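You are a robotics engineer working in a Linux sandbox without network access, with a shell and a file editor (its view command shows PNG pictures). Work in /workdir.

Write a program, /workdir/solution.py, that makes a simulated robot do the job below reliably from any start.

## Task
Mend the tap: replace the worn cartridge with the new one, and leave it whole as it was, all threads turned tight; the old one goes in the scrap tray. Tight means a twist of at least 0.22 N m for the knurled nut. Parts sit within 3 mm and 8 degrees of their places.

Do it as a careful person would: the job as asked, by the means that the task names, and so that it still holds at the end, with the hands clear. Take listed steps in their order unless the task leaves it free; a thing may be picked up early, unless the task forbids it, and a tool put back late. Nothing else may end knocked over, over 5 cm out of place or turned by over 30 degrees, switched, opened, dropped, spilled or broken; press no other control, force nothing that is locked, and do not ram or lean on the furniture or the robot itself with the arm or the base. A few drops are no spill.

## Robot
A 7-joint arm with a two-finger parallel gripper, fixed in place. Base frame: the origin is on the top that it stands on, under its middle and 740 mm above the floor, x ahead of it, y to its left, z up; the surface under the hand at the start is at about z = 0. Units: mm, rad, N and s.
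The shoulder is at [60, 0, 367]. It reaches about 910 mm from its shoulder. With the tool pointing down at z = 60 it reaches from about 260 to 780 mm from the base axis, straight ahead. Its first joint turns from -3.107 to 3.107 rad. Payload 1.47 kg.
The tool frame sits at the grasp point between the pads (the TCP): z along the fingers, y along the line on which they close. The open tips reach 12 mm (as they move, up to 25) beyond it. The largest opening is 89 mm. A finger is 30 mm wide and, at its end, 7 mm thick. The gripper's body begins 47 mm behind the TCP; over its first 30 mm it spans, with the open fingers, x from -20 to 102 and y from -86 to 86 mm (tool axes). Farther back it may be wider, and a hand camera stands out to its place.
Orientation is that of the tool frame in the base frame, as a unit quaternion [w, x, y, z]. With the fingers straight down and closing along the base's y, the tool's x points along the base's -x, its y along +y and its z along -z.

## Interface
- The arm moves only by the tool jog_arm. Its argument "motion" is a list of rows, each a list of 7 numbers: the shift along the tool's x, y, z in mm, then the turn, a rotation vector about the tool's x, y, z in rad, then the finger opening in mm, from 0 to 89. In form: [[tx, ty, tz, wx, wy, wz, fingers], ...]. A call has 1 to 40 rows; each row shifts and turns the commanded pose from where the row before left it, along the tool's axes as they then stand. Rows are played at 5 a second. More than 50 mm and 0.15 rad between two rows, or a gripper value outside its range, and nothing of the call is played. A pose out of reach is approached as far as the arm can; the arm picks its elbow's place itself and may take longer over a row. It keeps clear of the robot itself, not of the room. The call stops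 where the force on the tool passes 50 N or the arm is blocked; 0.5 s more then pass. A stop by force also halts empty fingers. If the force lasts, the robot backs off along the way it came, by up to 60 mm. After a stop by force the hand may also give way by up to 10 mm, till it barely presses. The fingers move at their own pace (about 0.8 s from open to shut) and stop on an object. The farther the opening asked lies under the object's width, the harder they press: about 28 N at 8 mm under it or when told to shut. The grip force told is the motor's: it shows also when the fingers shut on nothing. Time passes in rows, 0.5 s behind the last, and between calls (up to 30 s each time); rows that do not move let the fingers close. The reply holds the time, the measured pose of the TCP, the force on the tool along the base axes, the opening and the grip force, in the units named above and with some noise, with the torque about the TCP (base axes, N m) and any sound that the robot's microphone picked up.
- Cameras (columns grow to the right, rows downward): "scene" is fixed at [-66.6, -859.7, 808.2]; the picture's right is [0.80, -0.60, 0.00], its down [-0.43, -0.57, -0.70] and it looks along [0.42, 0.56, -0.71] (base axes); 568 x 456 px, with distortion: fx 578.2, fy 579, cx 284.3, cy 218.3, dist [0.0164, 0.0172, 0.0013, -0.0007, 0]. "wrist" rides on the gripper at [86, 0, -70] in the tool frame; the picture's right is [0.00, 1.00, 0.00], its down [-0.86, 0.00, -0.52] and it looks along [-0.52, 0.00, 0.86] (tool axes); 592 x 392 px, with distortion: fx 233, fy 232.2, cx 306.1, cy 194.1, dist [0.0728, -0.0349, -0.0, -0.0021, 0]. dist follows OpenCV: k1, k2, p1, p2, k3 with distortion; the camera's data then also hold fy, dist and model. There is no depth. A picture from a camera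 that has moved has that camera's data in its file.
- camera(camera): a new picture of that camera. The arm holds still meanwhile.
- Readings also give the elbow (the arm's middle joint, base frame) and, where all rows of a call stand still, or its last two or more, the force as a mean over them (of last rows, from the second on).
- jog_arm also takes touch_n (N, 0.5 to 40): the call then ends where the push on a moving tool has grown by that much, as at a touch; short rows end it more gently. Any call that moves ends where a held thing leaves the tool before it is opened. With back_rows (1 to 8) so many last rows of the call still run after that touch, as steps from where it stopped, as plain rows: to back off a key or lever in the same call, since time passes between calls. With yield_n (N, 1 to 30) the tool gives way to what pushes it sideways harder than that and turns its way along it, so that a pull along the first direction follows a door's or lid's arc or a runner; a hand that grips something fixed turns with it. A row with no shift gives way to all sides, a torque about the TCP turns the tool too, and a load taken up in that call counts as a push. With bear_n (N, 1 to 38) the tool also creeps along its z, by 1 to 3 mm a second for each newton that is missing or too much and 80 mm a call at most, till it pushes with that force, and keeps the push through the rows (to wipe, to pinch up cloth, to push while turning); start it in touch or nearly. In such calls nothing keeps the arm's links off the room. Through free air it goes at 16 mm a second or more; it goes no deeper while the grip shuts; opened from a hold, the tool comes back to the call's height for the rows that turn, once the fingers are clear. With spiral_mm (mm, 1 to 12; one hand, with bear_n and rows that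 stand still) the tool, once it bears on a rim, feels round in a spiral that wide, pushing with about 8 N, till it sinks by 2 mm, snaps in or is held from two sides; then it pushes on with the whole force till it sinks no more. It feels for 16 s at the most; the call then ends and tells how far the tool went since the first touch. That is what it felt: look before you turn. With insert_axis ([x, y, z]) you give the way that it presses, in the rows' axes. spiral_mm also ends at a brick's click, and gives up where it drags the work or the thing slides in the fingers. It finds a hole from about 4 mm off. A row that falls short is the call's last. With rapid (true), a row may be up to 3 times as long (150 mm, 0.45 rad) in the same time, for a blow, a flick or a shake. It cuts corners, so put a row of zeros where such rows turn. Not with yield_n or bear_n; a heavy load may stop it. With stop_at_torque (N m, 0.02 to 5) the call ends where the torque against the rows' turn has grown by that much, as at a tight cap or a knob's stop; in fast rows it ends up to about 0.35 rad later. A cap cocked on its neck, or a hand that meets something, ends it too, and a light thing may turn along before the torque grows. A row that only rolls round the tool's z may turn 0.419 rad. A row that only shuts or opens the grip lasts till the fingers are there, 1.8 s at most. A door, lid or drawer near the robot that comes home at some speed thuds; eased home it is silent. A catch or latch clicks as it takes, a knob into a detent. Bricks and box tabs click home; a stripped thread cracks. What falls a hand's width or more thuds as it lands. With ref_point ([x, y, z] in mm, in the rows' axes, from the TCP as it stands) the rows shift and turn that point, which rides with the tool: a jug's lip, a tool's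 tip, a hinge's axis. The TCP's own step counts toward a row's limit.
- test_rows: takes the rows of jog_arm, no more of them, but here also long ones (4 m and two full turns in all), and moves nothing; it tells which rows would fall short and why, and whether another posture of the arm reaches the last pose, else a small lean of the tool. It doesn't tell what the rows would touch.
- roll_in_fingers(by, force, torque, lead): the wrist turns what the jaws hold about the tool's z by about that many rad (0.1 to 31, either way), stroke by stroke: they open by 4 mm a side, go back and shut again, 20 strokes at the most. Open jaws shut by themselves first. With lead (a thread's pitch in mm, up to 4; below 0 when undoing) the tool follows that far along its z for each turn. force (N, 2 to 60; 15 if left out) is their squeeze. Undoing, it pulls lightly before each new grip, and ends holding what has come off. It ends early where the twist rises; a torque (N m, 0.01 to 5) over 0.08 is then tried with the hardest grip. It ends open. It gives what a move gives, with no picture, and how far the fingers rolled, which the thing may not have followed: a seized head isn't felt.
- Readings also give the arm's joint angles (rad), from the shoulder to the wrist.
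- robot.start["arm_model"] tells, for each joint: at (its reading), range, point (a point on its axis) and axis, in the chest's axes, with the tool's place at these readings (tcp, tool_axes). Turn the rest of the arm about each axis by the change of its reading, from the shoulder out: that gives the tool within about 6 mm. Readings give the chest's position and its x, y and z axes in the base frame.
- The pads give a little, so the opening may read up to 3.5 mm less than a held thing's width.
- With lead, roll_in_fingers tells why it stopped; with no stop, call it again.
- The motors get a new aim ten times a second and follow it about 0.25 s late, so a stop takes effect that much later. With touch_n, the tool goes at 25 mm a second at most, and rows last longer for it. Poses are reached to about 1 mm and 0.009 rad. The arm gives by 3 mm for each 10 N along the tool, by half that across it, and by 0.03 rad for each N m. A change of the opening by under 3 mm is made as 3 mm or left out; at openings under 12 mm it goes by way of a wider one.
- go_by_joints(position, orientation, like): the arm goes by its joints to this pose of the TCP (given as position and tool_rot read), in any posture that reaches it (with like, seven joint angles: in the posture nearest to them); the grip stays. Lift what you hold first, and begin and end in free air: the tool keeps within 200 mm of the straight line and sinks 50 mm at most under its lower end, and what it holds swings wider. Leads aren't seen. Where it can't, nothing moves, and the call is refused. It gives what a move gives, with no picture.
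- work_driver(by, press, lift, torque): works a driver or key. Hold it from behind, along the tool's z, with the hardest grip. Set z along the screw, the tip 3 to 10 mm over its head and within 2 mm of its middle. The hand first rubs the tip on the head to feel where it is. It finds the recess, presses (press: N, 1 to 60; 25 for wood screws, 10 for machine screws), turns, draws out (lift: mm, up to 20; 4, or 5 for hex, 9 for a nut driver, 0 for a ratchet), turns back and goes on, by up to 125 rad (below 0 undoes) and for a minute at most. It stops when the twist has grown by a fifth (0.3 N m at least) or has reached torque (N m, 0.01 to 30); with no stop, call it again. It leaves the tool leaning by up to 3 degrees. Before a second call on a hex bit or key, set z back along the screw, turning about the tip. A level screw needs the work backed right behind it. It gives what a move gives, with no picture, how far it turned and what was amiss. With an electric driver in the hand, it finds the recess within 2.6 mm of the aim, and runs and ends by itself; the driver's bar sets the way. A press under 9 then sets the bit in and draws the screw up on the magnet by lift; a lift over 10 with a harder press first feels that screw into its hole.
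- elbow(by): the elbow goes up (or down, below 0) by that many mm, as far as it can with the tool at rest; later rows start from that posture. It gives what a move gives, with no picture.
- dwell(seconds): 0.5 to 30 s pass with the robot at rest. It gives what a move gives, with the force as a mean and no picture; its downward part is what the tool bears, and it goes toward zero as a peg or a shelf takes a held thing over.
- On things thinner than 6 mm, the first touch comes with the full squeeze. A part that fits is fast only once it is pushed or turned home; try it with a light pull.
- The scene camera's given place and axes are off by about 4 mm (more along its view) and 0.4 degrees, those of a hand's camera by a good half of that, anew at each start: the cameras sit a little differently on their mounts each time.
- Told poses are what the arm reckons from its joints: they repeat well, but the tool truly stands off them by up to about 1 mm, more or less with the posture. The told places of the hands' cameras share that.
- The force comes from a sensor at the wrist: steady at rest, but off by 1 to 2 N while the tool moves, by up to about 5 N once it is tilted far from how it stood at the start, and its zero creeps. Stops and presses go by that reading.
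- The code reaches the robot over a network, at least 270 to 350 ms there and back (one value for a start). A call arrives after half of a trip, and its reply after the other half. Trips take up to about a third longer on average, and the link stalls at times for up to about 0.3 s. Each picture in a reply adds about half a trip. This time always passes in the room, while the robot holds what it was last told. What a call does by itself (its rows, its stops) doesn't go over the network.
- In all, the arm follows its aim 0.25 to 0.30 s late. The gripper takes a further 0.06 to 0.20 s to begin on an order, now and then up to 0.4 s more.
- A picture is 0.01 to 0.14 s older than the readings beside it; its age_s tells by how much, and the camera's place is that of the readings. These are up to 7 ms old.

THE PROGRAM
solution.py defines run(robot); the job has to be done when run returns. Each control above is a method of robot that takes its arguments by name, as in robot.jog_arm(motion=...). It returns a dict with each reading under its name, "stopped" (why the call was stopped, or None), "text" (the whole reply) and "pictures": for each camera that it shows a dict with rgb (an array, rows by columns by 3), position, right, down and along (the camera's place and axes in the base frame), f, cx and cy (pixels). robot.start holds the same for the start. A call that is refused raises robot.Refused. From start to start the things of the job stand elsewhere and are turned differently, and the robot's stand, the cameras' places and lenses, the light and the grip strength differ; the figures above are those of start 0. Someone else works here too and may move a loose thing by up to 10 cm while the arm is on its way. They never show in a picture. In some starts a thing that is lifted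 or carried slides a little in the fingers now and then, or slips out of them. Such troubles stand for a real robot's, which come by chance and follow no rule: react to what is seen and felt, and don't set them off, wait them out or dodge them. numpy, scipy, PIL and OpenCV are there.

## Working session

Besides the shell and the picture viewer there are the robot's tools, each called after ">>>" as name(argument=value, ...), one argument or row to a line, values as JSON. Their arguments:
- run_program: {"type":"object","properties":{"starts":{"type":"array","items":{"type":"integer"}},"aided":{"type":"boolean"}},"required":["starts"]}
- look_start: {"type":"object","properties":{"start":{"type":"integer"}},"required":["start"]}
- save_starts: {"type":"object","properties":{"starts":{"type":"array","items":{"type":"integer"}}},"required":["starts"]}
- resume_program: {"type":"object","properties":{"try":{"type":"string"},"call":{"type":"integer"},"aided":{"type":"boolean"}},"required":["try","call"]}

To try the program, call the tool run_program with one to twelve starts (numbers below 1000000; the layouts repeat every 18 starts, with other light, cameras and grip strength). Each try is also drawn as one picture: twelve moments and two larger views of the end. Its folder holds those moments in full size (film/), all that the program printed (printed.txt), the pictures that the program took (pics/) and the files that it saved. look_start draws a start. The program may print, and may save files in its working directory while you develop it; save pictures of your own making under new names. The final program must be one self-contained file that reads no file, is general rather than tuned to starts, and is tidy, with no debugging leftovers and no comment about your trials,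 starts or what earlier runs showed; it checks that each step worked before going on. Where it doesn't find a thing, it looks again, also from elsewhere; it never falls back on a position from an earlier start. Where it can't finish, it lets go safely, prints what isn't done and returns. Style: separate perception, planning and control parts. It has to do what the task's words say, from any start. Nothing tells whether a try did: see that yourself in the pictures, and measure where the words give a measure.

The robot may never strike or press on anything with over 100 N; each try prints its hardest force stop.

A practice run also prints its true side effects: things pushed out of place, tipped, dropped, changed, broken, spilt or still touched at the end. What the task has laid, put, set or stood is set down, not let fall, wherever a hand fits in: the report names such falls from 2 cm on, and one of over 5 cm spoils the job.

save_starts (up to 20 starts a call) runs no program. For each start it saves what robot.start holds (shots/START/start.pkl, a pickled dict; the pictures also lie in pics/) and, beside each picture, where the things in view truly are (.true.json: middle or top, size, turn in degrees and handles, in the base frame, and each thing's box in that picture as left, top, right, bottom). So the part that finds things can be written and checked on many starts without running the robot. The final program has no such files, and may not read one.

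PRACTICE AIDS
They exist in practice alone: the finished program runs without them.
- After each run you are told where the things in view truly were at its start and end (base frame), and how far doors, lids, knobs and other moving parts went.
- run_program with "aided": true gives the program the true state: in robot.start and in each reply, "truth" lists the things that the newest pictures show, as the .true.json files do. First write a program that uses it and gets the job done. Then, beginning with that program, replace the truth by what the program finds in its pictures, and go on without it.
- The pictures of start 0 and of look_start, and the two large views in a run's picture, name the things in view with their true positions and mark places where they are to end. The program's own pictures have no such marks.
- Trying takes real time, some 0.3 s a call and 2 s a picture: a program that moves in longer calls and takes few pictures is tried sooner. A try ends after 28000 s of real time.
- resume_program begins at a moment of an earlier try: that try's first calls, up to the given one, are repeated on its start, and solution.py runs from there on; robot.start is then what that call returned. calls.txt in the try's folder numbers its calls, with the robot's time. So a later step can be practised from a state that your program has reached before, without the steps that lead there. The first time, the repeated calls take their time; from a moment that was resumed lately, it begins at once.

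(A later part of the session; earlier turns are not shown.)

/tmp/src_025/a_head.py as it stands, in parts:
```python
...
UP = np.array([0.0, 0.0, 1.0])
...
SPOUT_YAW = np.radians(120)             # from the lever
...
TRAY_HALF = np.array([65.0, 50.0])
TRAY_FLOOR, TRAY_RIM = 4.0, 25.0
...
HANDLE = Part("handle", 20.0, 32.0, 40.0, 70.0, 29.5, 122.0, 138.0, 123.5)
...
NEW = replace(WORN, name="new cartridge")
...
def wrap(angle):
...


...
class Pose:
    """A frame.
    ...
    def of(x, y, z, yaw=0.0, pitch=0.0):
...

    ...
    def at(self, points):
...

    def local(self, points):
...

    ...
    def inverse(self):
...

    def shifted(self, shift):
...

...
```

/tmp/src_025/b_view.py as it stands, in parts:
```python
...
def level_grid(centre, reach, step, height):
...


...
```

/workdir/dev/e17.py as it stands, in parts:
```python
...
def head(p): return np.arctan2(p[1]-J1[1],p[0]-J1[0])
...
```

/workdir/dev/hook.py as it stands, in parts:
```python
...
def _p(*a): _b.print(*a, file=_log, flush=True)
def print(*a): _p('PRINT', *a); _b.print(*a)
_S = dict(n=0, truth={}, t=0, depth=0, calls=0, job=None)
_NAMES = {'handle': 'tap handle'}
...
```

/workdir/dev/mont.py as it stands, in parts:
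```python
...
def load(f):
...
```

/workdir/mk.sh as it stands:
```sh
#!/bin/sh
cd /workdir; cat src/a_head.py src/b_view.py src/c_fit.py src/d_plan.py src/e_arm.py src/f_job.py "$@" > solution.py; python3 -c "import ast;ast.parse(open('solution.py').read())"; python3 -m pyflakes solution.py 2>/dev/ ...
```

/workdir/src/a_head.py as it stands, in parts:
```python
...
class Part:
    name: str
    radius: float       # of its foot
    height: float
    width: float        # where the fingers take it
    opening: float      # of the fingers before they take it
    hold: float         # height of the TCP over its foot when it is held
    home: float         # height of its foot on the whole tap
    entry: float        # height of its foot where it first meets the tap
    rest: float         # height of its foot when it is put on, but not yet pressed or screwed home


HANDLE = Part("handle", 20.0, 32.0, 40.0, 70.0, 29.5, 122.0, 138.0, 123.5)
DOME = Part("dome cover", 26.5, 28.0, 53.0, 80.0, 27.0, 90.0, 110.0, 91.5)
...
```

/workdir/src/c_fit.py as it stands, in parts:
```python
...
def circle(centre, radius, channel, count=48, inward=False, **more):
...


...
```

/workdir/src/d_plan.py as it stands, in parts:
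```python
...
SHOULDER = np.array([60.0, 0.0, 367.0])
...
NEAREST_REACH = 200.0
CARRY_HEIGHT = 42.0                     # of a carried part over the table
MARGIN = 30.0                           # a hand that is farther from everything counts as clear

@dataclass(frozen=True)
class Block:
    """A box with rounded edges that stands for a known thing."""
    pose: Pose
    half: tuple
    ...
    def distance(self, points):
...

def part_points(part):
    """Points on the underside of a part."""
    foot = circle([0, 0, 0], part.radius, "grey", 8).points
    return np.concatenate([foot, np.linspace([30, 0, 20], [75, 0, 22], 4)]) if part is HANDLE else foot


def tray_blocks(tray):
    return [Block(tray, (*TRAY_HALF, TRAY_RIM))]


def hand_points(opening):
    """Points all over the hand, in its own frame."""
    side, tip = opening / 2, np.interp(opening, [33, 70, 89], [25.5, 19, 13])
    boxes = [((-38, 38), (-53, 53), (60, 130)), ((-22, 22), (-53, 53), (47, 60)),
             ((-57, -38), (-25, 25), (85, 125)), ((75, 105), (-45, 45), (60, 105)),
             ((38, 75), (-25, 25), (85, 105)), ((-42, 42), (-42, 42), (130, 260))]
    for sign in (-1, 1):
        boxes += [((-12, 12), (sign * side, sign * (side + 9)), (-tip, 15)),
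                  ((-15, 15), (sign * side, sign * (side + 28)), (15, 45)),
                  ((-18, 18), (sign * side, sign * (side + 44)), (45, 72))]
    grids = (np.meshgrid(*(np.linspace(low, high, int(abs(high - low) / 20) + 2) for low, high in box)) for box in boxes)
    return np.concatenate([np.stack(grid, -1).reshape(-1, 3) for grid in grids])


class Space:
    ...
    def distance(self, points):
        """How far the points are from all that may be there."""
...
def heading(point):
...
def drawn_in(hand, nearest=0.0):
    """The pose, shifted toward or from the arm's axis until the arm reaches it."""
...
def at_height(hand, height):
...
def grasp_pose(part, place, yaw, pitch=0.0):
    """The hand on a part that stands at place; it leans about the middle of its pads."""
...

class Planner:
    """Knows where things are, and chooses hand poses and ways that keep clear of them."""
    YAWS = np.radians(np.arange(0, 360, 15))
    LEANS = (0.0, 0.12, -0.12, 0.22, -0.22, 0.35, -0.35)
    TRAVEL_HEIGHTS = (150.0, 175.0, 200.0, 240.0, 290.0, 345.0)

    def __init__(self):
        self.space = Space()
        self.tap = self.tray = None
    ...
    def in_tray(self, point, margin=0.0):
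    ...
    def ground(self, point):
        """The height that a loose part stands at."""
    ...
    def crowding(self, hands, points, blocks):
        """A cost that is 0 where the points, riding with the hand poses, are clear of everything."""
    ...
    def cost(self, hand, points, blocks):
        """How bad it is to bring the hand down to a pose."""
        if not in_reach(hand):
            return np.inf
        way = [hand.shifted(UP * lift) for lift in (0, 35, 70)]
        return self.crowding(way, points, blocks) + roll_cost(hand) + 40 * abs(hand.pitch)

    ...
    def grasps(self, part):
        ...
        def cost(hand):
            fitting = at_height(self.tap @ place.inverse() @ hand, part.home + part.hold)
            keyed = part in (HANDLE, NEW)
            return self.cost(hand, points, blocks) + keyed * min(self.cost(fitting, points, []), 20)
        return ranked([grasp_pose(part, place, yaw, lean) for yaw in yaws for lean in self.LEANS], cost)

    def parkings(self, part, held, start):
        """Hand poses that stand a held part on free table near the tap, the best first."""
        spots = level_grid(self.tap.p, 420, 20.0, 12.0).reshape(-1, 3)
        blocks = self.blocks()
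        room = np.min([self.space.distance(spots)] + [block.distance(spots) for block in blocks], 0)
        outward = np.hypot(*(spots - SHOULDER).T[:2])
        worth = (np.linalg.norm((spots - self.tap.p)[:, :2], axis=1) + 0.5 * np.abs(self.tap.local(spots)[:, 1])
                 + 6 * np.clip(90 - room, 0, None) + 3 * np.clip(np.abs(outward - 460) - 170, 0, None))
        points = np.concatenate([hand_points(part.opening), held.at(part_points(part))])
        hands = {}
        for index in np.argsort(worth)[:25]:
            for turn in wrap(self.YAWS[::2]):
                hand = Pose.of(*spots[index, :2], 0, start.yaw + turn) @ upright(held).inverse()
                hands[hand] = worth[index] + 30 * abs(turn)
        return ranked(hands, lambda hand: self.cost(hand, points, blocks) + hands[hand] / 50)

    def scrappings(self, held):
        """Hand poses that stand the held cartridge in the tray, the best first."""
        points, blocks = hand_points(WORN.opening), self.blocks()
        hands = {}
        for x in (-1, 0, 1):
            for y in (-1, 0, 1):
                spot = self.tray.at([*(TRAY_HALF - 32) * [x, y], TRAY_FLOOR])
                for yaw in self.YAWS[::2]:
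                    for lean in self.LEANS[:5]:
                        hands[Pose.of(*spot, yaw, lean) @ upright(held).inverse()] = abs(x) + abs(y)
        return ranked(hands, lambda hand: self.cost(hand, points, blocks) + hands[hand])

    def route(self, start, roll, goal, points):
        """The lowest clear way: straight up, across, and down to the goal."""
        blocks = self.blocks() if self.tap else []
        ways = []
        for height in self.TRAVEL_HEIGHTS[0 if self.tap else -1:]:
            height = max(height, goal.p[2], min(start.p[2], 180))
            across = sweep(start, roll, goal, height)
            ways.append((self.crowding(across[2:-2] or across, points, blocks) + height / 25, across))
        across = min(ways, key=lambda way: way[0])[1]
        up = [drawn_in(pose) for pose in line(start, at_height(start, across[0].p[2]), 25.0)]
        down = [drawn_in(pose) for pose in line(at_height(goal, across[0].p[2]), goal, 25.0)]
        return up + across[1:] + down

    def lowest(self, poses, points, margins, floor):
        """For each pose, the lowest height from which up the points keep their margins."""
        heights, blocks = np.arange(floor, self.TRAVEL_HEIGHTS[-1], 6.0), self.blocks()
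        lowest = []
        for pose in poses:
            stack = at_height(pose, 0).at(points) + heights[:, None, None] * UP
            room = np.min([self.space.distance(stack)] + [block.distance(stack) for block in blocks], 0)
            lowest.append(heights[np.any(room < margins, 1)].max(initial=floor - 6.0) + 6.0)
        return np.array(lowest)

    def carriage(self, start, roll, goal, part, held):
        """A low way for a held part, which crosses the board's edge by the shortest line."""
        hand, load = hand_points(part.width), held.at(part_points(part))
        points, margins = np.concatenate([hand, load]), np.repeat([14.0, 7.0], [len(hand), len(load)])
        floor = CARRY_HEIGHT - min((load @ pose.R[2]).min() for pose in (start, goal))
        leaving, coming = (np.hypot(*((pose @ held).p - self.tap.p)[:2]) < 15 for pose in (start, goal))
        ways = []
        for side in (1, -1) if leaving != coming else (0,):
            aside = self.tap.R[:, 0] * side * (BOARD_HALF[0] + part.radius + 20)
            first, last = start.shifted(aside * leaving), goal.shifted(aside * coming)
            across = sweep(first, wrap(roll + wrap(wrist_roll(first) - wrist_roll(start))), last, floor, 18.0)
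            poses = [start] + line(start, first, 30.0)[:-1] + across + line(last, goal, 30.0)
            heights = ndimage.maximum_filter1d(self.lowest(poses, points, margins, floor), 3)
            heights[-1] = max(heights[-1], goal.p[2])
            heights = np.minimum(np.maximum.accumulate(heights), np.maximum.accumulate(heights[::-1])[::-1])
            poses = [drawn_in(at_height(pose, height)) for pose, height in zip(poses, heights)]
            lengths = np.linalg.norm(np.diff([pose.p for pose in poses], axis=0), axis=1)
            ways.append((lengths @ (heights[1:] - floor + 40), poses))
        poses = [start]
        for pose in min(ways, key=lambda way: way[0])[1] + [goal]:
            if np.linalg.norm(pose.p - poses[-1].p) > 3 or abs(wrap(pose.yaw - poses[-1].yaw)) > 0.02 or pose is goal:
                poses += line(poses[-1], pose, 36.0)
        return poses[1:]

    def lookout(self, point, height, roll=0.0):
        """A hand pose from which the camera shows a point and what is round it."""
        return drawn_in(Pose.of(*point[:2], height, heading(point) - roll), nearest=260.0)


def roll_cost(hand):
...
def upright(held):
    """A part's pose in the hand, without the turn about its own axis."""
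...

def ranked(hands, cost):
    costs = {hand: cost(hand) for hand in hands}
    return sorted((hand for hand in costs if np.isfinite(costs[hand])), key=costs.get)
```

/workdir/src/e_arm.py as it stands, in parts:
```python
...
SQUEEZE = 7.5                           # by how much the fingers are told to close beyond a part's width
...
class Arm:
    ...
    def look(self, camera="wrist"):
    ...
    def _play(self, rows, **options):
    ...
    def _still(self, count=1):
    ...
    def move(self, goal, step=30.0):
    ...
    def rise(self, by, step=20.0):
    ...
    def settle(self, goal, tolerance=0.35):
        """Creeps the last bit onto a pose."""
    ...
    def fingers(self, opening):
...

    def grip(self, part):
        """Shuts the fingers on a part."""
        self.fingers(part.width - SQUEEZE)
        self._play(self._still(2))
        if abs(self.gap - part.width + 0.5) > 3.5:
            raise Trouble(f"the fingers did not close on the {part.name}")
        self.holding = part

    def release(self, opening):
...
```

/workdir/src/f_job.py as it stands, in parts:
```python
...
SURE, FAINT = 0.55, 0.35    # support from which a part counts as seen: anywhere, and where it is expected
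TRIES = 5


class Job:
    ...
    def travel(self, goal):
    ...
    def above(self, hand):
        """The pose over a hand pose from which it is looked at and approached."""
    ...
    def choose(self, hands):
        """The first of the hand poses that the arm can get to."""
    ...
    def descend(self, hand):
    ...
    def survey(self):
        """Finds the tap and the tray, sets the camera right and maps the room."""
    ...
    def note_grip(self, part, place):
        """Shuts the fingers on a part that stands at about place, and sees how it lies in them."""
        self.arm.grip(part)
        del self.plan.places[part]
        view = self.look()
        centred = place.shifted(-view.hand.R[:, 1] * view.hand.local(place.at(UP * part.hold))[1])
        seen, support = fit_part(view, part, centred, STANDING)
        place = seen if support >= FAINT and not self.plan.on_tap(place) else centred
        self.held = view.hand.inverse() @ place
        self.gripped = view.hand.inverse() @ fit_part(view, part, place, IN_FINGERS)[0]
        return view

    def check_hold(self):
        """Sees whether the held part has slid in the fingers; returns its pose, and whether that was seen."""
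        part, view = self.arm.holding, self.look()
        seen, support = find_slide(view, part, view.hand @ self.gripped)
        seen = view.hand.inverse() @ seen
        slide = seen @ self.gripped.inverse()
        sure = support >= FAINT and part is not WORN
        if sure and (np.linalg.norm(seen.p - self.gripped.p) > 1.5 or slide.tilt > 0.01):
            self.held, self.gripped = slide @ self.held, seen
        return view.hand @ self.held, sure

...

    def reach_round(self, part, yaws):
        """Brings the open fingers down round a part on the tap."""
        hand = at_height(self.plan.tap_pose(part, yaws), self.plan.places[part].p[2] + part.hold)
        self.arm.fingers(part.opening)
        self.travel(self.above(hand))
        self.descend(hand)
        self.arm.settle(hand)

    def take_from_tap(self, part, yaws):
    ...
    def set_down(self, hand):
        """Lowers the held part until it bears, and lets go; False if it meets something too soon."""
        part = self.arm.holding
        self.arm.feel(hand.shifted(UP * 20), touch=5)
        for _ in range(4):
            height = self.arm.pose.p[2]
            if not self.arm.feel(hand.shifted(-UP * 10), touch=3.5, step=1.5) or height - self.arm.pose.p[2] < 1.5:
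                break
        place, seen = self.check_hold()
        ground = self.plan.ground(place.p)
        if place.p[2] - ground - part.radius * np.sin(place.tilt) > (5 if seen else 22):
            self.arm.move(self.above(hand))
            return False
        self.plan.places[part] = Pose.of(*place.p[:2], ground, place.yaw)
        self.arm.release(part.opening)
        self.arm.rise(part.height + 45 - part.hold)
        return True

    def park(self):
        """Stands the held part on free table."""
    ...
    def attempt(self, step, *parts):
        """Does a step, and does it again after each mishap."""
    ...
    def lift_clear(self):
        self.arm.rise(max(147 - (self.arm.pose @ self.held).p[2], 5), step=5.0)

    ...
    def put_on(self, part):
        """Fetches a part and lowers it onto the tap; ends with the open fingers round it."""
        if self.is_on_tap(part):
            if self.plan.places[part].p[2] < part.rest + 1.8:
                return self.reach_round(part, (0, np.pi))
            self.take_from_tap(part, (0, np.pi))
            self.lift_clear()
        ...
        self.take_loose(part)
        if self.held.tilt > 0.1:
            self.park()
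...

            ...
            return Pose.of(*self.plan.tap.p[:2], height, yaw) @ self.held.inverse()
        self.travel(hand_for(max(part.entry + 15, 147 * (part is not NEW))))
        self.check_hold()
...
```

View /tmp/m.png

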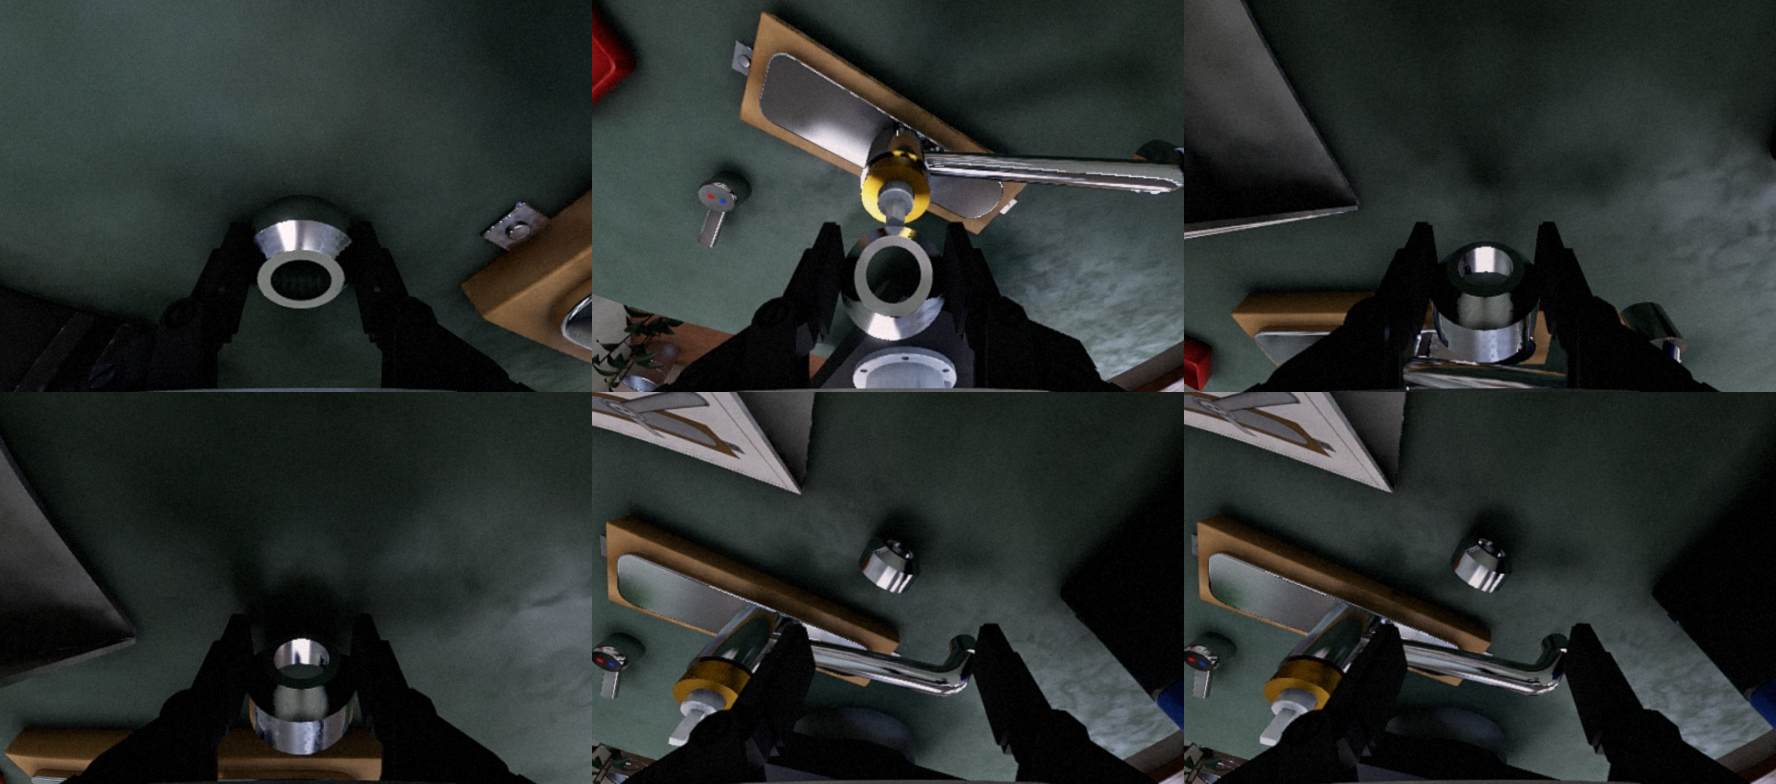

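```bash
cd /workdir; python3 - <<'E'
import pickle,glob,numpy as np
np.set_printoptions(precision=2,suppress=True)
s=pickle.load(open(sorted(glob.glob('shots/*/start.pkl'))[0],'rb'))
m=s['arm_model']; print(m.keys() if isinstance(m,dict) else m)
for k,v in m.items():
    if isinstance(v,list) and isinstance(v[0],dict):
        for j in v: print(j)
    else: print(k,v)
E
ls dev; sed -n 1,40p runs/027_start106/log.txt >/dev/null; grep -B6 -A3 "RAISED Dropped" runs/027_start106/log.txt | cut -c1-330 | head -14
```

```text
dict_keys(['at', 'range', 'point', 'axis', 'slides', 'tcp', 'tool_axes'])
at [-1.02102, -0.54, 0.09146, 2.44364, 0.04992, 1.23639, 2.18271]
range [[-3.05433, 3.05433], [-2.02458, 2.05949], [-3.05433, 3.05433], [-0.05236, 3.15905], [-3.05433, 3.05433], [-1.65806, 3.10669], [-3.05433, 3.05433]]
point [[60.0, 0.0, 0.0], [60.0, 0.0, 0.0], [-18.7, 128.4, 251.3], [8.8, 92.7, 278.2], [212.4, -190.7, 239.0], [212.4, -190.7, 239.0], [256.1, -252.9, 142.0]]
axis [[0.0, 0.0, 1.0], [0.8526, 0.5226, 0.0], [-0.2687, 0.4384, 0.8577], [0.8081, 0.5871, -0.0469], [0.5427, -0.7732, -0.3281], [0.8185, 0.5745, 0.0001], [0.0002, -0.0001, -1.0]]
slides [False, False, False, False, False, False, False]
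tcp [256.1, -252.9, -7.8]
tool_axes [[-1.0, 0.0, -0.0002], [0.0, 1.0, -0.0001], [0.0002, -0.0001, -1.0]]
base.py
e1.py
e10.py
e11.py
e12.py
e13.py
e14.py
e15.py
e16.py
e17.py
e18.py
e2.py
e3.py
e4.py
e5.py
e6.py
e7.py
e8.py
e9.py
geo.py
hook.py
lib.py
mont.py
slides.py
t1.py
t10.py
t11.py
t12.py
t13.py
t14.py
t15.py
t2.py
t3.py
t4.py
t5.py
t6.py
t7.py
t8.py
t9.py
x1.py
    choose t=290 
      -> [623.9 228.9  66.7] y-120 p0 r2.5
    travel t=290 [623.9 228.9 150. ] y-120 p0 r2.5
      | way 0,0,108 27,0,108 54,0,108 81,0,87 75,-15,87 70,-31,87 65,-47,87 61,-63,87 57,-79,87 53,-95,87 50,-112,87 48,-129,87 45,-145,87 43,-162,87 42,-180,87 41,-197,87 41,-214,87 41,-232,87 41,-249,87 42,-267,87 44,-285,87 46,-302,87 46,-302,87
      | stop: stopped in row 10: the held thing left the tool [462.9  82.1 149.7] [-0.2 -0.2  0. ] 16.4
      | heard: thud
      RAISED Dropped the worn cartridge slipped out of the fingers
    RAISED Dropped the worn cartridge slipped out of the fingers
PRINT Mishap: the worn cartridge slipped out of the fingers.
  recover t=298 
    retrieve t=300 worn cartridge
```

```bash
cd /workdir; cat > dev/ed.py <<'E'
def sub(f,a,b,n=1):
    f='/workdir/src/'+{'A':'a_head','B':'b_view','C':'c_fit','D':'d_plan','E':'e_arm','F':'f_job'}.get(f,f)+'.py'
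    s=open(f).read(); assert s.count(a)>=1,(f,a); open(f,'w').write(s.replace(a,b) if n==0 else s.replace(a,b,n))
def cut(f,a,b,new):
    """replace from the text a up to (not including) the text b"""
    f='/workdir/src/'+{'A':'a_head','B':'b_view','C':'c_fit','D':'d_plan','E':'e_arm','F':'f_job'}.get(f,f)+'.py'
    s=open(f).read(); i=s.index(a); j=s.index(b,i+1) if b else len(s); open(f,'w').write(s[:i]+new+s[j:])
E
python3 - <<'E'
exec(open('/workdir/dev/ed.py').read())
sub('A','''    rest: float         # height of its foot when it is put on, but not yet pressed or screwed home
''','''    rest: float         # height of its foot when it is put on, but not yet pressed or screwed home
    profile: tuple      # radii and heights of the corners of its round body, anticlockwise
''')
cut('A','HANDLE = Part','NEW = ','''HANDLE = Part("handle", 20.0, 32.0, 40.0, 70.0, 29.5, 122.0, 138.0, 123.5,
              ((0, 0), (20, 0), (20, 24), (17, 28), (0, 28)))
DOME = Part("dome cover", 26.5, 28.0, 53.0, 80.0, 27.0, 90.0, 110.0, 91.5,
            ((24.5, 0), (26.8, 0), (26.8, 19.8), (18.7, 28), (12.85, 28), (12.85, 20), (24.5, 20)))
NUT = Part("knurled nut", 23.0, 16.0, 46.0, 72.0, 26.5, 92.0, 108.0, 96.7,
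           ((20.5, 0), (23.5, 0), (23.5, 16), (12.3, 16), (12.3, 13), (20.5, 13)))
WORN = Part("worn cartridge", 16.5, 66.0, 24.0, 50.0, 62.0, 72.0, 102.0, 72.0,
            ((0, 0), (16.5, 0), (16.5, 32), (12, 32), (12, 45), (6, 45), (6, 66), (0, 66)))
''')
sub('A','''

@dataclass(frozen=True)
class Part''','''WAIST = 17.0                            # how far from its foot a fallen part is taken


@dataclass(frozen=True)
class Part''')
cut('D','def part_points','def tray_blocks','''def part_points(part):
    """Points on the corners of a part."""
    points = [circle([0, 0, height], radius, "grey", 8).points for radius, height in part.profile if radius]
    return np.concatenate(points + [np.linspace([30, 0, 20], [75, 0, 22], 4)] * (part is HANDLE))


def underside(part, pose):
    return pose.at(part_points(part))[:, 2].min()


def resting(part, point, ground, yaw, pitch):
    """A part that rests on the ground with its waist over a point."""
    pose = Pose.of(*point[:2], 0, yaw, pitch) @ Pose.of(0, 0, -WAIST)
    return pose.shifted(UP * (ground - underside(part, pose)))


''')
sub('D','''def hand_points(opening):
    """Points all over the hand, in its own frame."""''','''def hand_points(opening, steep=False):
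    """Points all over the hand, in its own frame; the wrist counts too if the hand leans steeply."""''')
sub('D','''    for sign in (-1, 1):
        boxes +=''','''    boxes += [((-80, 80), (-80, 80), (210, 310))] * steep
    for sign in (-1, 1):
        boxes +=''')
sub('D','''class Planner:''','''def rest_for(held):
    """The most nearly upright pitch that a held part can be set down with, and the hand's pitch for it."""
    rests = np.array([0, 0.5, -0.5, 1]) * np.pi
    pitches = wrap(rests - upright(held).pitch)
    possible = np.clip(pitches, *PITCHES)
    index = np.argmax(np.abs(pitches - possible) < 0.15)
    return rests[index], possible[index]


class Planner:''')
sub('D','''CARRY_HEIGHT = ''','''PITCHES = (-1.05, 0.52)                 # between these the hand and its camera clear the table
CARRY_HEIGHT = ''')
sub('D','''return self.crowding(way, points, blocks) + roll_cost(hand) + 40 * abs(hand.pitch)''','''return self.crowding(way, points, blocks) + roll_cost(hand)''')
sub('D','''            return self.cost(hand, points, blocks) + keyed * min(self.cost(fitting, points, []), 20)
        return ranked([grasp_pose(part, place, yaw, lean) for yaw in yaws for lean in self.LEANS], cost)
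''','''            return self.cost(hand, points, blocks) + 60 * abs(hand.pitch) + keyed * min(self.cost(fitting, points, []), 20)
        return ranked([grasp_pose(part, place, yaw, lean) for yaw in yaws for lean in self.LEANS], cost)

    def fallen_grasps(self, part):
        """Hand poses across a fallen part, the best first; good ones let it be set down more upright."""
        place, points, blocks = self.places[part], hand_points(2 * part.radius + 22), self.blocks(without=part)
        pad = place.at(UP * WAIST)
        pad[2] = max(pad[2], self.ground(pad) + 15)
        yaws = self.YAWS if place.tilt > 2.9 else np.arctan2(*place.R[1::-1, 2]) + np.array([0, np.pi])

        def cost(hand):
            righting = abs(rest_for(hand.inverse() @ place)[0]) < place.tilt - 0.3
            return self.cost(hand, points, blocks) + 5 * abs(hand.pitch) + 15 * (part is not WORN and not righting)
        return ranked([Pose.of(*pad, yaw, pitch) @ Pose.of(0, 0, 18)
                       for yaw in yaws for pitch in (PITCHES[1], 0.4, 0.2, 0.0, -0.2, -0.4)], cost)
''')
cut('D','    def parkings','    def route','''    def parkings(self, part, held, start):
        """Hand poses that set a held part on free table near the tap, as upright as can be, the best first."""
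        spots = level_grid(self.tap.p, 420, 20.0, 12.0).reshape(-1, 3)
        blocks = self.blocks()
        room = np.min([self.space.distance(spots)] + [block.distance(spots) for block in blocks], 0)
        x, y, _ = self.tap.local(spots).T
        beyond_spout = np.abs(wrap(np.arctan2(y, x) - SPOUT_YAW)) < 0.8
        worth = (0.5 * (np.hypot(x, y) + np.abs(y)) + 0.6 * np.hypot(*(spots - start.p).T[:2]) + 120 * beyond_spout
                 + 6 * np.clip(90 - room, 0, None) + 3 * np.clip(np.abs(np.hypot(*(spots - SHOULDER).T[:2]) - 460) - 170, 0, None))
        rest, pitch = rest_for(held)
        steep = bool(abs(pitch) > 0.6)
        points = hand_points(max(part.opening, 2 * part.radius + 22 * steep), steep)
        points = np.concatenate([points, held.at(part_points(part))])
        costs = {}
        for index in np.argsort(worth)[:200:4] if steep else np.argsort(worth)[:25]:
            for turn in wrap(self.YAWS[::2]):
                hand = setting(part, held, spots[index], 0.0, start.yaw + turn, pitch)
                costs[hand] = self.cost(hand, points, blocks) + worth[index] / 50 + 0.6 * abs(turn)
                if rest:
                    again = Pose.of(*spots[index, :2], 38, hand.yaw + np.pi * (rest < 0), PITCHES[1])
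                    costs[hand] += min(self.cost(again, hand_points(part.opening), blocks), 50)
        return ranked(costs, costs.get)

    def scrappings(self, held):
        """Hand poses that set the held cartridge in the tray, standing or lying, the best first."""
        lean = upright(held).pitch
        level = np.round(lean / (np.pi / 2)) * np.pi / 2 - lean
        lying = abs(lean) > np.pi / 4
        points, blocks = hand_points(WORN.opening), self.blocks()
        costs = {}
        for x in (-1, 0, 1):
            for y in (-1, 0, 1):
                spot = self.tray.at([*(TRAY_HALF - 32) * [x, y], 0])
                for yaw in self.YAWS[::2]:
                    for pitch in level + np.array(self.LEANS[:5]):
                        hand = setting(WORN, held, spot, TRAY_FLOOR, yaw, pitch)
                        if all(self.in_tray(point, 10) for point in (hand @ held).at(part_points(WORN))) or not lying:
                            costs[hand] = self.cost(hand, points, blocks) + 40 * abs(pitch - level) + abs(x) + abs(y)
        return ranked(costs, costs.get)

''')
sub('D','''def ranked(''','''def setting(part, held, spot, ground, yaw, pitch):
    """The hand pose with this yaw and pitch in which a held part touches the ground at a spot."""
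    hand = Pose.of(0, 0, 0, yaw, pitch)
    place = hand @ held
    return hand.shifted([*(spot - place.at(UP * WAIST))[:2], ground - underside(part, place)])


def ranked(''')
sub('D','''np.repeat([14.0, 7.0], [len(hand), len(load)])''','''np.repeat([14.0, 15.0], [len(hand), len(load)])''')
sub('D','''        hand, load = hand_points(part.width), held.at(part_points(part))
        points, margins = np.concatenate([hand, load]), np.repeat([14.0, 15.0], [len(hand), len(load)])
''','''        load = held.at(part_points(part))
        points = np.concatenate([hand_points(2 * part.radius, bool(abs(goal.pitch) > 0.6)), load])
''')
sub('D','self.lowest(poses, points, margins, floor), 3)','self.lowest(poses, points, 15.0, floor), 3)')
sub('D','''    def lowest(self, poses, points, margins, floor):
        """For each pose, the lowest height from which up the points keep their margins."""''','''    def lowest(self, poses, points, margin, floor):
        """For each pose, the lowest height from which up the points keep a margin from everything."""''')
sub('D','room < margins','room < margin')
sub('D','heights[1:] - floor + 40','heights[1:] - floor + 20')
sub('D','''    def lookout(self''','''    def viewpoints(self, point, roll):
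        """Low hand poses that show a point from three sides, beginning near the last joint's roll."""
        hands = [drawn_in(Pose.of(*point[:2], 150, heading(point) - side * np.copysign(2.1, roll)) @ Pose.of(15, 0, 0), 240.0)
                 for side in (1, 0, -1)]
        heights = self.lowest(hands, hand_points(89), 25.0, 110.0)
        return [drawn_in(at_height(hand, height)) for hand, height in zip(hands, heights)]

    def lookout(self''')
sub('E','''    def grip(self, part):
        """Shuts the fingers on a part."""
        self.fingers(part.width - SQUEEZE)
        self._play(self._still(2))
        if abs(self.gap - part.width + 0.5) > 3.5:''','''    def grip(self, part, width):
        """Shuts the fingers on a part where it has about that width."""
        self.fingers(width - SQUEEZE)
        self._play(self._still(2))
        if abs(self.gap - width) > 4:''')
sub('F','self.arm.grip(part)','self.arm.grip(part, part.width)')
sub('F','''    def reach_round(''','''    def take_fallen(self, part):
        """Picks up a part that lies on its side or its head."""
        place = self.plan.places[part]
        hand = self.choose(self.plan.fallen_grasps(part))
        self.arm.fingers(2 * part.radius + 22)
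        self.travel(self.above(hand))
        self.descend(hand)
        self.arm.settle(hand, tolerance=1.0)
        self.arm.grip(part, 2 * part.radius)
        del self.plan.places[part]
        held = upright(self.arm.pose.inverse() @ place)
        self.held = held.shifted([0, -held.p[1], 0])
        self.gripped = None
        self.arm.rise(40, step=8.0)

    def reach_round(''')
sub('F','''        part, view = self.arm.holding, self.look()
''','''        if self.gripped is None:
            return self.arm.pose @ self.held, False
        part, view = self.arm.holding, self.look()
''')
cut('F','''        ground = self.plan.ground(place.p)
        if place.p[2]''','''    def park''','''        ground = self.plan.ground(place.at(UP * WAIST))
        if underside(part, place) - ground > (5 if seen else 22):
            self.arm.move(self.above(hand))
            return False
        rest = np.round((self.arm.pose.pitch + upright(self.held).pitch) / (np.pi / 2)) * np.pi / 2
        yaw = self.arm.pose.yaw if rest else place.yaw
        self.plan.places[part] = resting(part, place.at(UP * WAIST), ground, yaw, rest)
        self.arm.release(min(self.arm.gap + 26, 89))
        self.arm.rise(max(part.height + 45 - self.arm.pose.p[2], 50))
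        return True

''')
sub('F','''max(147 - (self.arm.pose @ self.held).p[2], 5)''','''max(CLEAR - (self.arm.pose @ self.held).p[2], 5)''')
sub('F','''max(part.entry + 15, 147 * (part is not NEW))''','''part.entry + 18 if part is NEW else CLEAR''')
sub('F','''TRIES = 5
''','''CLEAR = 155.0               # a part whose foot is this high passes over the cartridge's stem
TRIES = 5
''')
sub('F','self.held.tilt > 0.1','self.held.tilt > 0.15',0)
E
cat > dev/x2.py <<'E'

def _shoot(self, part, tag):
    place = self.plan.places[part]
    _p('SHOOT', _S['n'] + 1, part.name, tag, list(place.p.round(1)), list(place.R[:, 2].round(3)))
    self.arm.fingers(89)
    for hand in self.plan.viewpoints(place.at(UP * WAIST), self.arm.roll):
        self.travel(hand); self.look()
    t = _S['truth'].get(_NAMES.get(part.name, part.name)); _p('TRUE', t)
def _flip(self, part):
    self.plan.places[part] = self.plan.places[part] @ Pose.of(0, 0, part.height, 0, np.pi)
_sd = Job.set_down
def _sd2(self, hand):
    _p('JOINTS', np.array(_S['last']['joint angles']), _S['last']['elbow']); return _sd(self, hand)
Job.set_down = _sd2
def _jrun(self):
    self.survey()
    self.attempt(self.pull_off, HANDLE); self.attempt(self.pull_off, DOME); self.attempt(self.unscrew)
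    for part in (NUT, DOME):
        _shoot(self, part, 'up')
        for k, tags in enumerate((('side', 'inverted'), ('side', 'up'))):
            if k == 0: _flip(self, part)
            for tag in tags:
                self.take_fallen(part); self.park()
                if k == 0: _flip(self, part)
                _shoot(self, part, tag)
                if k == 0 and tag == 'side': _flip(self, part)
    self.take_from_tap(WORN, self.plan.YAWS); self.arm.rise(45, step=3.0); self.park()
    for part in (NEW, WORN):
        _shoot(self, part, 'up')
        true = self.plan.places[part]
        self.plan.places[part] = true @ Pose.of(0, 0, 2 * WAIST, 0, np.pi)
        self.take_fallen(part); self.held = self.held @ Pose.of(0, 0, 2 * WAIST, 0, np.pi)
        _rf = rest_for
        globals()['rest_for'] = lambda held: (-np.pi / 2, PITCHES[0])
        self.park()
        globals()['rest_for'] = _rf
        _shoot(self, part, 'side')
        self.take_fallen(part)
        if part is NEW: self.park(); _shoot(self, part, 'up')
    hand = self.choose(self.plan.scrappings(self.held)); self.travel(self.above(hand)); self.set_down(hand); _shoot(self, WORN, 'tray')
Job.run = _jrun
E
./mk.sh dev/hook.py dev/x2.py
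```

```text
(no output)
```

>>> run_program(
  starts=[103],
  aided=true,
)

```text
start 103: the program ran to its end; ended at 422 s after 138 calls; force stops 0; side effects: none; picture: runs/028_start103/film.png
truly, at the start (base frame, mm): new cartridge middle [350.0, 50.0, 33.0], turned 148.0 degrees; dome cover middle [407.0, -53.0, 104.0], turned -135.0 degrees; tap handle middle [387.0, -34.0, 138.0], turned -135.0 degrees; scrap top [557.0, 192.0, 4.0], turned -121.0 degrees; scrap tray middle [557.0, 192.0, 13.0], turned -121.0 degrees
truly, at the end (base frame, mm): new cartridge middle [350.0, 50.0, 33.0], turned 148.0 degrees; knurled nut middle [305.0, -255.0, 8.0], turned -174.0 degrees; dome cover middle [406.0, 107.0, 14.0], turned -165.0 degrees; tap handle middle [288.0, 167.0, 16.0], turned -135.0 degrees; worn cartridge middle [406.0, -52.0, 105.0], turned -135.0 degrees; tool box lid middle [282.0, -565.0, 167.0], turned to -0.0 degrees (shut 0.0, open 105.0); tool box middle [283.0, -566.0, 62.0], turned -135.0 degrees; tap leaflet middle [672.0, -69.0, 133.0], turned -120.0 degrees
truly, parts that move: tool box lid turns from 0 (shut) to 105 (open) degrees: -0 at the start, -0 to -0 on the way, -0 at the end
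EXC hoose(self.plan.fallen_grasps(part))
  File "solution.py", line 1592, in _w
    r = fn(self, *a, **k)
  File "solution.py", line 1093, in choose
    raise Trouble("the arm reaches no fitting pose")
<run_path>.Trouble: the arm reaches no fitting pose

t 415.5 looks 27 cpu 40
```

```bash
cd /workdir; sed -n '/SHOOT/,$p' runs/028_start103/log.txt | grep -v "^ *travel\|^  File\|^    [a-z~]" | cut -c1-230 | head -90
```

```text
SHOOT 17 knurled nut up [np.float64(266.2), np.float64(-13.4), np.float64(0.0)] [np.float64(0.0), np.float64(0.0), np.float64(1.0)]
TRUE {'name': 'knurled nut', 'centre': [267.0, -13.0, 8.0], 'size': [46.0, 46.0, 16.0], 'yaw': -57.0, 'tilt': 0, 'foot_top_z': [0.0, 16.0]}
take_fallen t=283 knurled nut
  choose t=283 
    -> [266.2 -20.4  31.6] y-90 p23 r1.5
    ROLL 0.677 [2.0, 42.1, 656.0]
park t=302
  choose t=302 
    -> [ 190.2 -240.6   33.8] y60 p-60 r-2.1
    | way 126,71,60 120,75,59 115,80,59 109,84,59 103,89,59 98,94,59 92,99,58 87,104,58 81,109,58 76,115,58 71,120,58 66,126,58 61,131,58 56,137,59 51,142,65 47,148,65 43,154,95 39,160,125 36,165,132 32,171,132 30,178,132 27,184,1
    ROLL -0.14 [143.0, -280.1, 426.0]
JOINTS [-1.2  1.2 -0.4  1.7 -2.3 -1.5 -0.1] [143.0, -280.1, 426.0]
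  set_down t=326 [ 190.2 -240.6   33.8] y60 p-60 r-2.1
    | stop: stopped in row 16: TOUCH [ 191.  -240.9   33.9] [-0.3  0.   0.7] 46.8
    | stop: stopped in row 3: TOUCH [ 190.7 -241.2   33.4] [-0.2  0.1  0.1] 46.8
    -> True
SHOOT 21 knurled nut side [np.float64(205.9), np.float64(-214.6), np.float64(23.5)] [np.float64(-0.497), np.float64(-0.868), np.float64(-0.0)]
  ROLL 0.513 [167.1, -78.9, 632.9]
  ROLL 2.114 [227.0, -67.0, 604.1]
  ROLL 3.061 [357.1, -14.0, 363.2]
TRUE {'name': 'knurled nut', 'centre': [205.0, -225.0, 24.0], 'size': [46.0, 46.0, 16.0], 'yaw': 150.0, 'tilt': 90, 'foot_top_z': [-7.0, 54.0]}
take_fallen t=354 knurled nut
  choose t=354 
    -> [ 209.9 -207.7   40.1] y60 p23 r-2.0
    ROLL 0.639 [236.1, 99.9, 586.1]
park t=378
  choose t=378 
    -> [ 292.8 -261.1   28.6] y31 p-60 r-1.4
    | way 17,269,63 12,266,61 7,264,59 2,261,58 -2,258,56 -8,254,55 -13,250,54 -19,247,53 -25,243,53 -31,239,52 -37,234,52 -43,230,53 -50,226,53 -57,222,54 -63,217,55 -70,213,56 -70,213,44
    ROLL -0.051 [152.0, -269.9, 451.0]
JOINTS [-1.2  1.1 -0.3  2.  -1.8 -1.4 -0.1] [152.0, -269.9, 451.0]
  set_down t=388 [ 292.8 -261.1   28.6] y31 p-60 r-1.4
    | stop: stopped in row 14: TOUCH [ 293.  -261.6   31.2] [ 0.4  0.1 -0.3] 46.4
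    | stop: stopped in row 3: TOUCH [ 293.1 -261.7   30.8] [-0.3  0.2 -0.3] 46.4
    -> True
SHOOT 25 knurled nut inverted [np.float64(306.3), np.float64(-253.9), np.float64(16.0)] [np.float64(0.0), np.float64(0.0), np.float64(-1.0)]
  ROLL 0.665 [201.8, -61.0, 622.0]
  ROLL 2.342 [268.0, -30.0, 578.0]
  ROLL 3.061 [356.9, 9.8, 384.9]
TRUE {'name': 'knurled nut', 'centre': [305.0, -255.0, 8.0], 'size': [46.0, 46.0, 16.0], 'yaw': -174.0, 'tilt': 180, 'foot_top_z': [0.0, 16.0]}
take_fallen t=416 knurled nut
  choose t=416 
    RAISED Trouble the arm reaches no fitting pose
  RAISED Trouble the arm reaches no fitting pose
Traceback (most recent call last):
<run_path>.Trouble: the arm reaches no fitting pose
```

View /workdir/runs/028_start103/film.png

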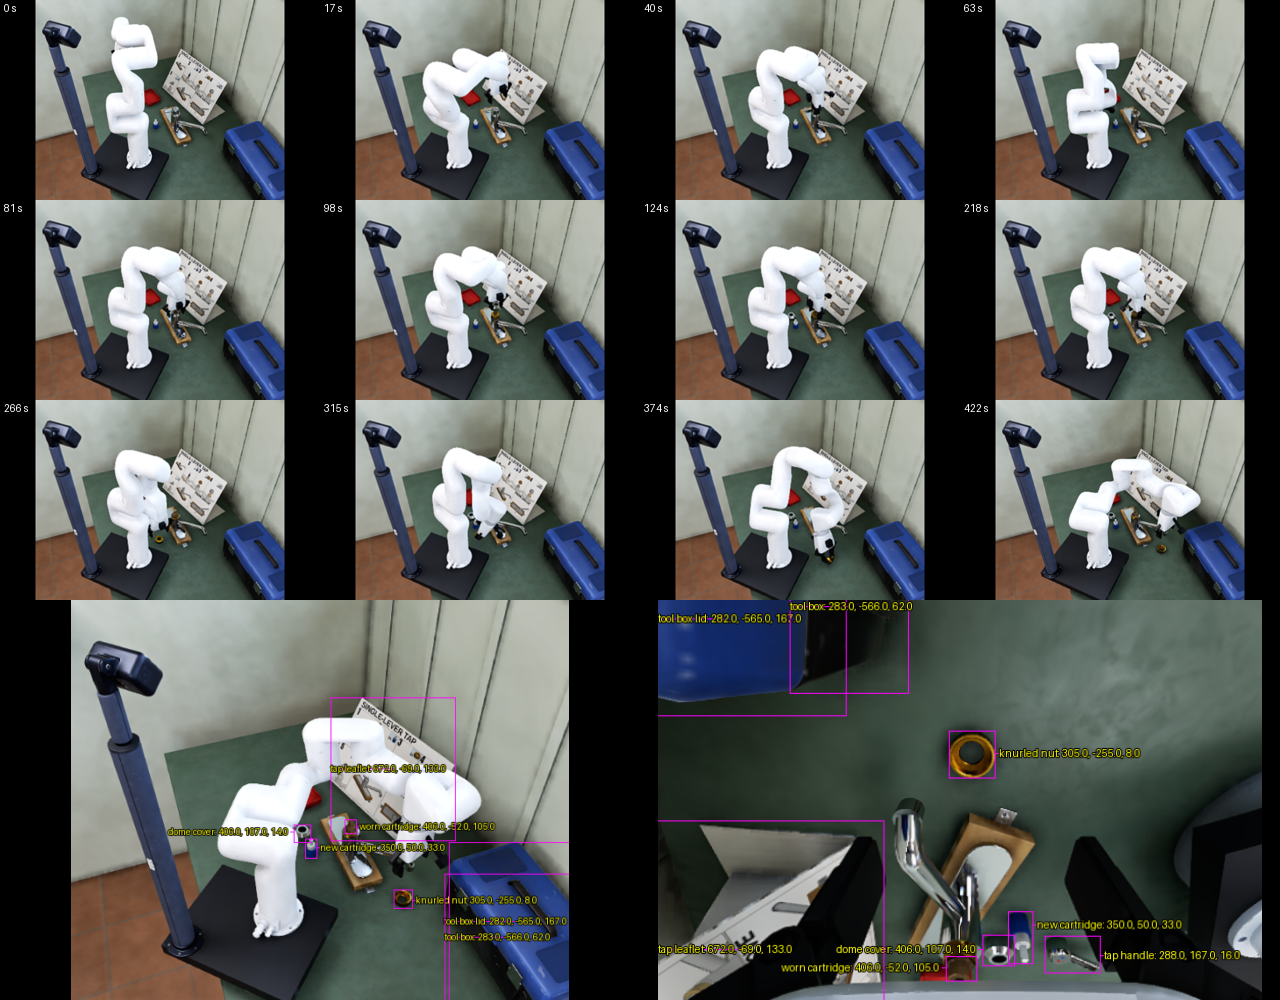

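```bash
cd /workdir; for f in runs/02[4-7]*/log.txt; do awk -v f=$f '/travel t=/{last=$0} /ROLL/{print f, last, $0}' $f; done | sed 's/  */ /g' | cut -c6-170 | head -40
```

```text
024_start8/log.txt travel t=0 [546. 248. 345.] y-90 p-0 r2.0 ROLL 1.524 [122.1, 212.0, 565.8]
024_start8/log.txt travel t=23 [546. 268. 195.] y-90 p-0 r2.1 ROLL 1.477 [130.1, 242.0, 524.9]
025_start12/log.txt travel t=34 [ 199.9 -225. 206.5] y-90 p-0 r0.6 ROLL -0.049 [165.1, 173.0, 584.9]
025_start12/log.txt travel t=58 [340.2 -85.1 150. ] y-30 p1 r0.2 ROLL -0.449 [96.9, 165.9, 610.9]
025_start3/log.txt travel t=0 [ 398. -300. 345.] y90 p-0 r-2.3 ROLL -1.742 [-12.1, -179.1, 594.0]
025_start3/log.txt travel t=17 [ 398. -320. 195.] y90 p-0 r-2.3 ROLL -1.644 [2.0, -223.0, 555.0]
025_start3/log.txt travel t=71 [ 400.9 -325.7 172. ] y0 p-0 r-0.8 ROLL -0.241 [50.1, -187.1, 599.0]
025_start3/log.txt travel t=352 [ 141.3 -284.9 150. ] y-121 p-0 r0.8 ROLL 0.307 [163.0, 39.0, 643.0]
025_start3/log.txt travel t=377 [ 239. -325.1 200. ] y173 p-0 r2.2 ROLL 1.592 [225.0, 61.1, 606.9]
025_start3/log.txt travel t=399 [ 235.7 -191.6 290. ] y-47 p-0 r0.0 ROLL -0.515 [99.0, 209.1, 574.9]
025_start3/log.txt travel t=416 [400.7 4.8 290. ] y1 p-0 r0.0 ROLL -0.689 [37.0, 223.8, 561.0]
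025_start3/log.txt travel t=422 [ 401.3 -325.2 290. ] y-170 p-0 r2.2 ROLL 1.466 [302.9, 88.0, 515.1]
025_start3/log.txt travel t=429 [ 235.7 -191.6 290. ] y-174 p-0 r2.2 ROLL 1.344 [222.9, 228.0, 468.1]
025_start3/log.txt travel t=433 [ 581. -174.8 290. ] y-145 p-0 r2.2 ROLL 1.536 [293.0, 135.2, 494.0]
025_start3/log.txt travel t=441 [ 201.5 -425.6 290. ] y162 p-0 r2.2 ROLL 1.429 [322.0, -21.0, 507.1]
025_start3/log.txt travel t=446 [400.7 4.8 290. ] y-125 p-0 r2.2 ROLL 1.255 [106.1, 288.0, 429.0]
025_start3/log.txt travel t=456 [ 401.3 -325.2 290. ] y-44 p-0 r0.0 ROLL -0.62 [266.0, 77.0, 567.9]
025_start3/log.txt travel t=460 [ 235.7 -191.6 290. ] y-47 p-0 r0.0 ROLL -0.738 [179.1, 229.0, 514.9]
025_start3/log.txt travel t=464 [ 581. -174.8 290. ] y-19 p-0 r0.0 ROLL -0.583 [272.0, 118.1, 539.0]
025_start3/log.txt travel t=472 [ 201.5 -425.6 290. ] y-72 p-0 r0.0 ROLL -0.686 [291.0, -11.0, 554.2]
025_start3/log.txt travel t=477 [400.7 4.8 290. ] y1 p-0 r0.0 ROLL -0.852 [77.0, 272.1, 486.9]
025_start3/log.txt travel t=483 [ 401.3 -325.2 290. ] y-170 p-0 r2.2 ROLL 1.382 [331.0, 84.9, 455.0]
025_start3/log.txt travel t=490 [ 235.7 -191.6 290. ] y-174 p-0 r2.2 ROLL 1.234 [264.2, 212.1, 412.0]
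025_start3/log.txt travel t=494 [ 581. -174.8 290. ] y-145 p-0 r2.2 ROLL 1.48 [311.9, 138.0, 445.0]
025_start3/log.txt travel t=502 [ 201.5 -425.6 290. ] y162 p-0 r2.2 ROLL 1.354 [344.1, -33.0, 450.9]
025_start3/log.txt travel t=507 [400.7 4.8 290. ] y-125 p-0 r2.2 ROLL 1.175 [142.1, 286.0, 372.9]
025_start3/log.txt travel t=516 [ 401.3 -325.2 290. ] y-44 p-0 r0.0 ROLL -0.759 [311.1, 88.8, 498.8]
025_start3/log.txt travel t=520 [ 235.7 -191.6 290. ] y-47 p-0 r0.0 ROLL -0.888 [234.0, 224.9, 454.0]
025_start3/log.txt travel t=524 [ 581. -174.8 290. ] y-19 p-0 r0.0 ROLL -0.679 [298.9, 136.9, 480.0]
025_start3/log.txt travel t=533 [ 201.5 -425.6 290. ] y-72 p-0 r0.0 ROLL -0.796 [330.1, -21.1, 489.9]
025_start3/log.txt travel t=538 [400.7 4.8 290. ] y1 p-0 r0.0 ROLL -0.967 [113.9, 288.9, 414.2]
025_start3/log.txt travel t=544 [ 401.3 -325.2 290. ] y-170 p-0 r2.2 ROLL 1.347 [344.9, 72.9, 413.0]
025_start3/log.txt travel t=551 [ 235.7 -191.6 290. ] y-174 p-0 r2.2 ROLL 1.14 [288.9, 190.0, 369.9]
025_start3/log.txt travel t=554 [ 581. -174.8 290. ] y-145 p-0 r2.2 ROLL 1.464 [324.0, 131.0, 411.0]
025_start3/log.txt travel t=563 [ 201.5 -425.6 290. ] y162 p-0 r2.2 ROLL 1.316 [350.1, -51.0, 412.0]
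025_start3/log.txt travel t=568 [400.7 4.8 290. ] y-125 p-0 r2.2 ROLL 1.145 [152.0, 283.1, 354.0]
025_start3/log.txt travel t=577 [ 401.3 -325.2 290. ] y-44 p-0 r0.0 ROLL -0.784 [321.0, 89.0, 480.0]
025_start3/log.txt travel t=581 [ 235.7 -191.6 290. ] y-47 p-0 r0.0 ROLL -0.923 [249.0, 220.1, 437.1]
025_start3/log.txt travel t=585 [ 581. -174.8 290. ] y-19 p-0 r0.0 ROLL -0.7 [303.8, 139.0, 465.1]
025_start3/log.txt travel t=593 [ 201.5 -425.6 290. ] y-72 p-0 r0.0 ROLL -0.815 [336.0, -26.0, 474.9]
```

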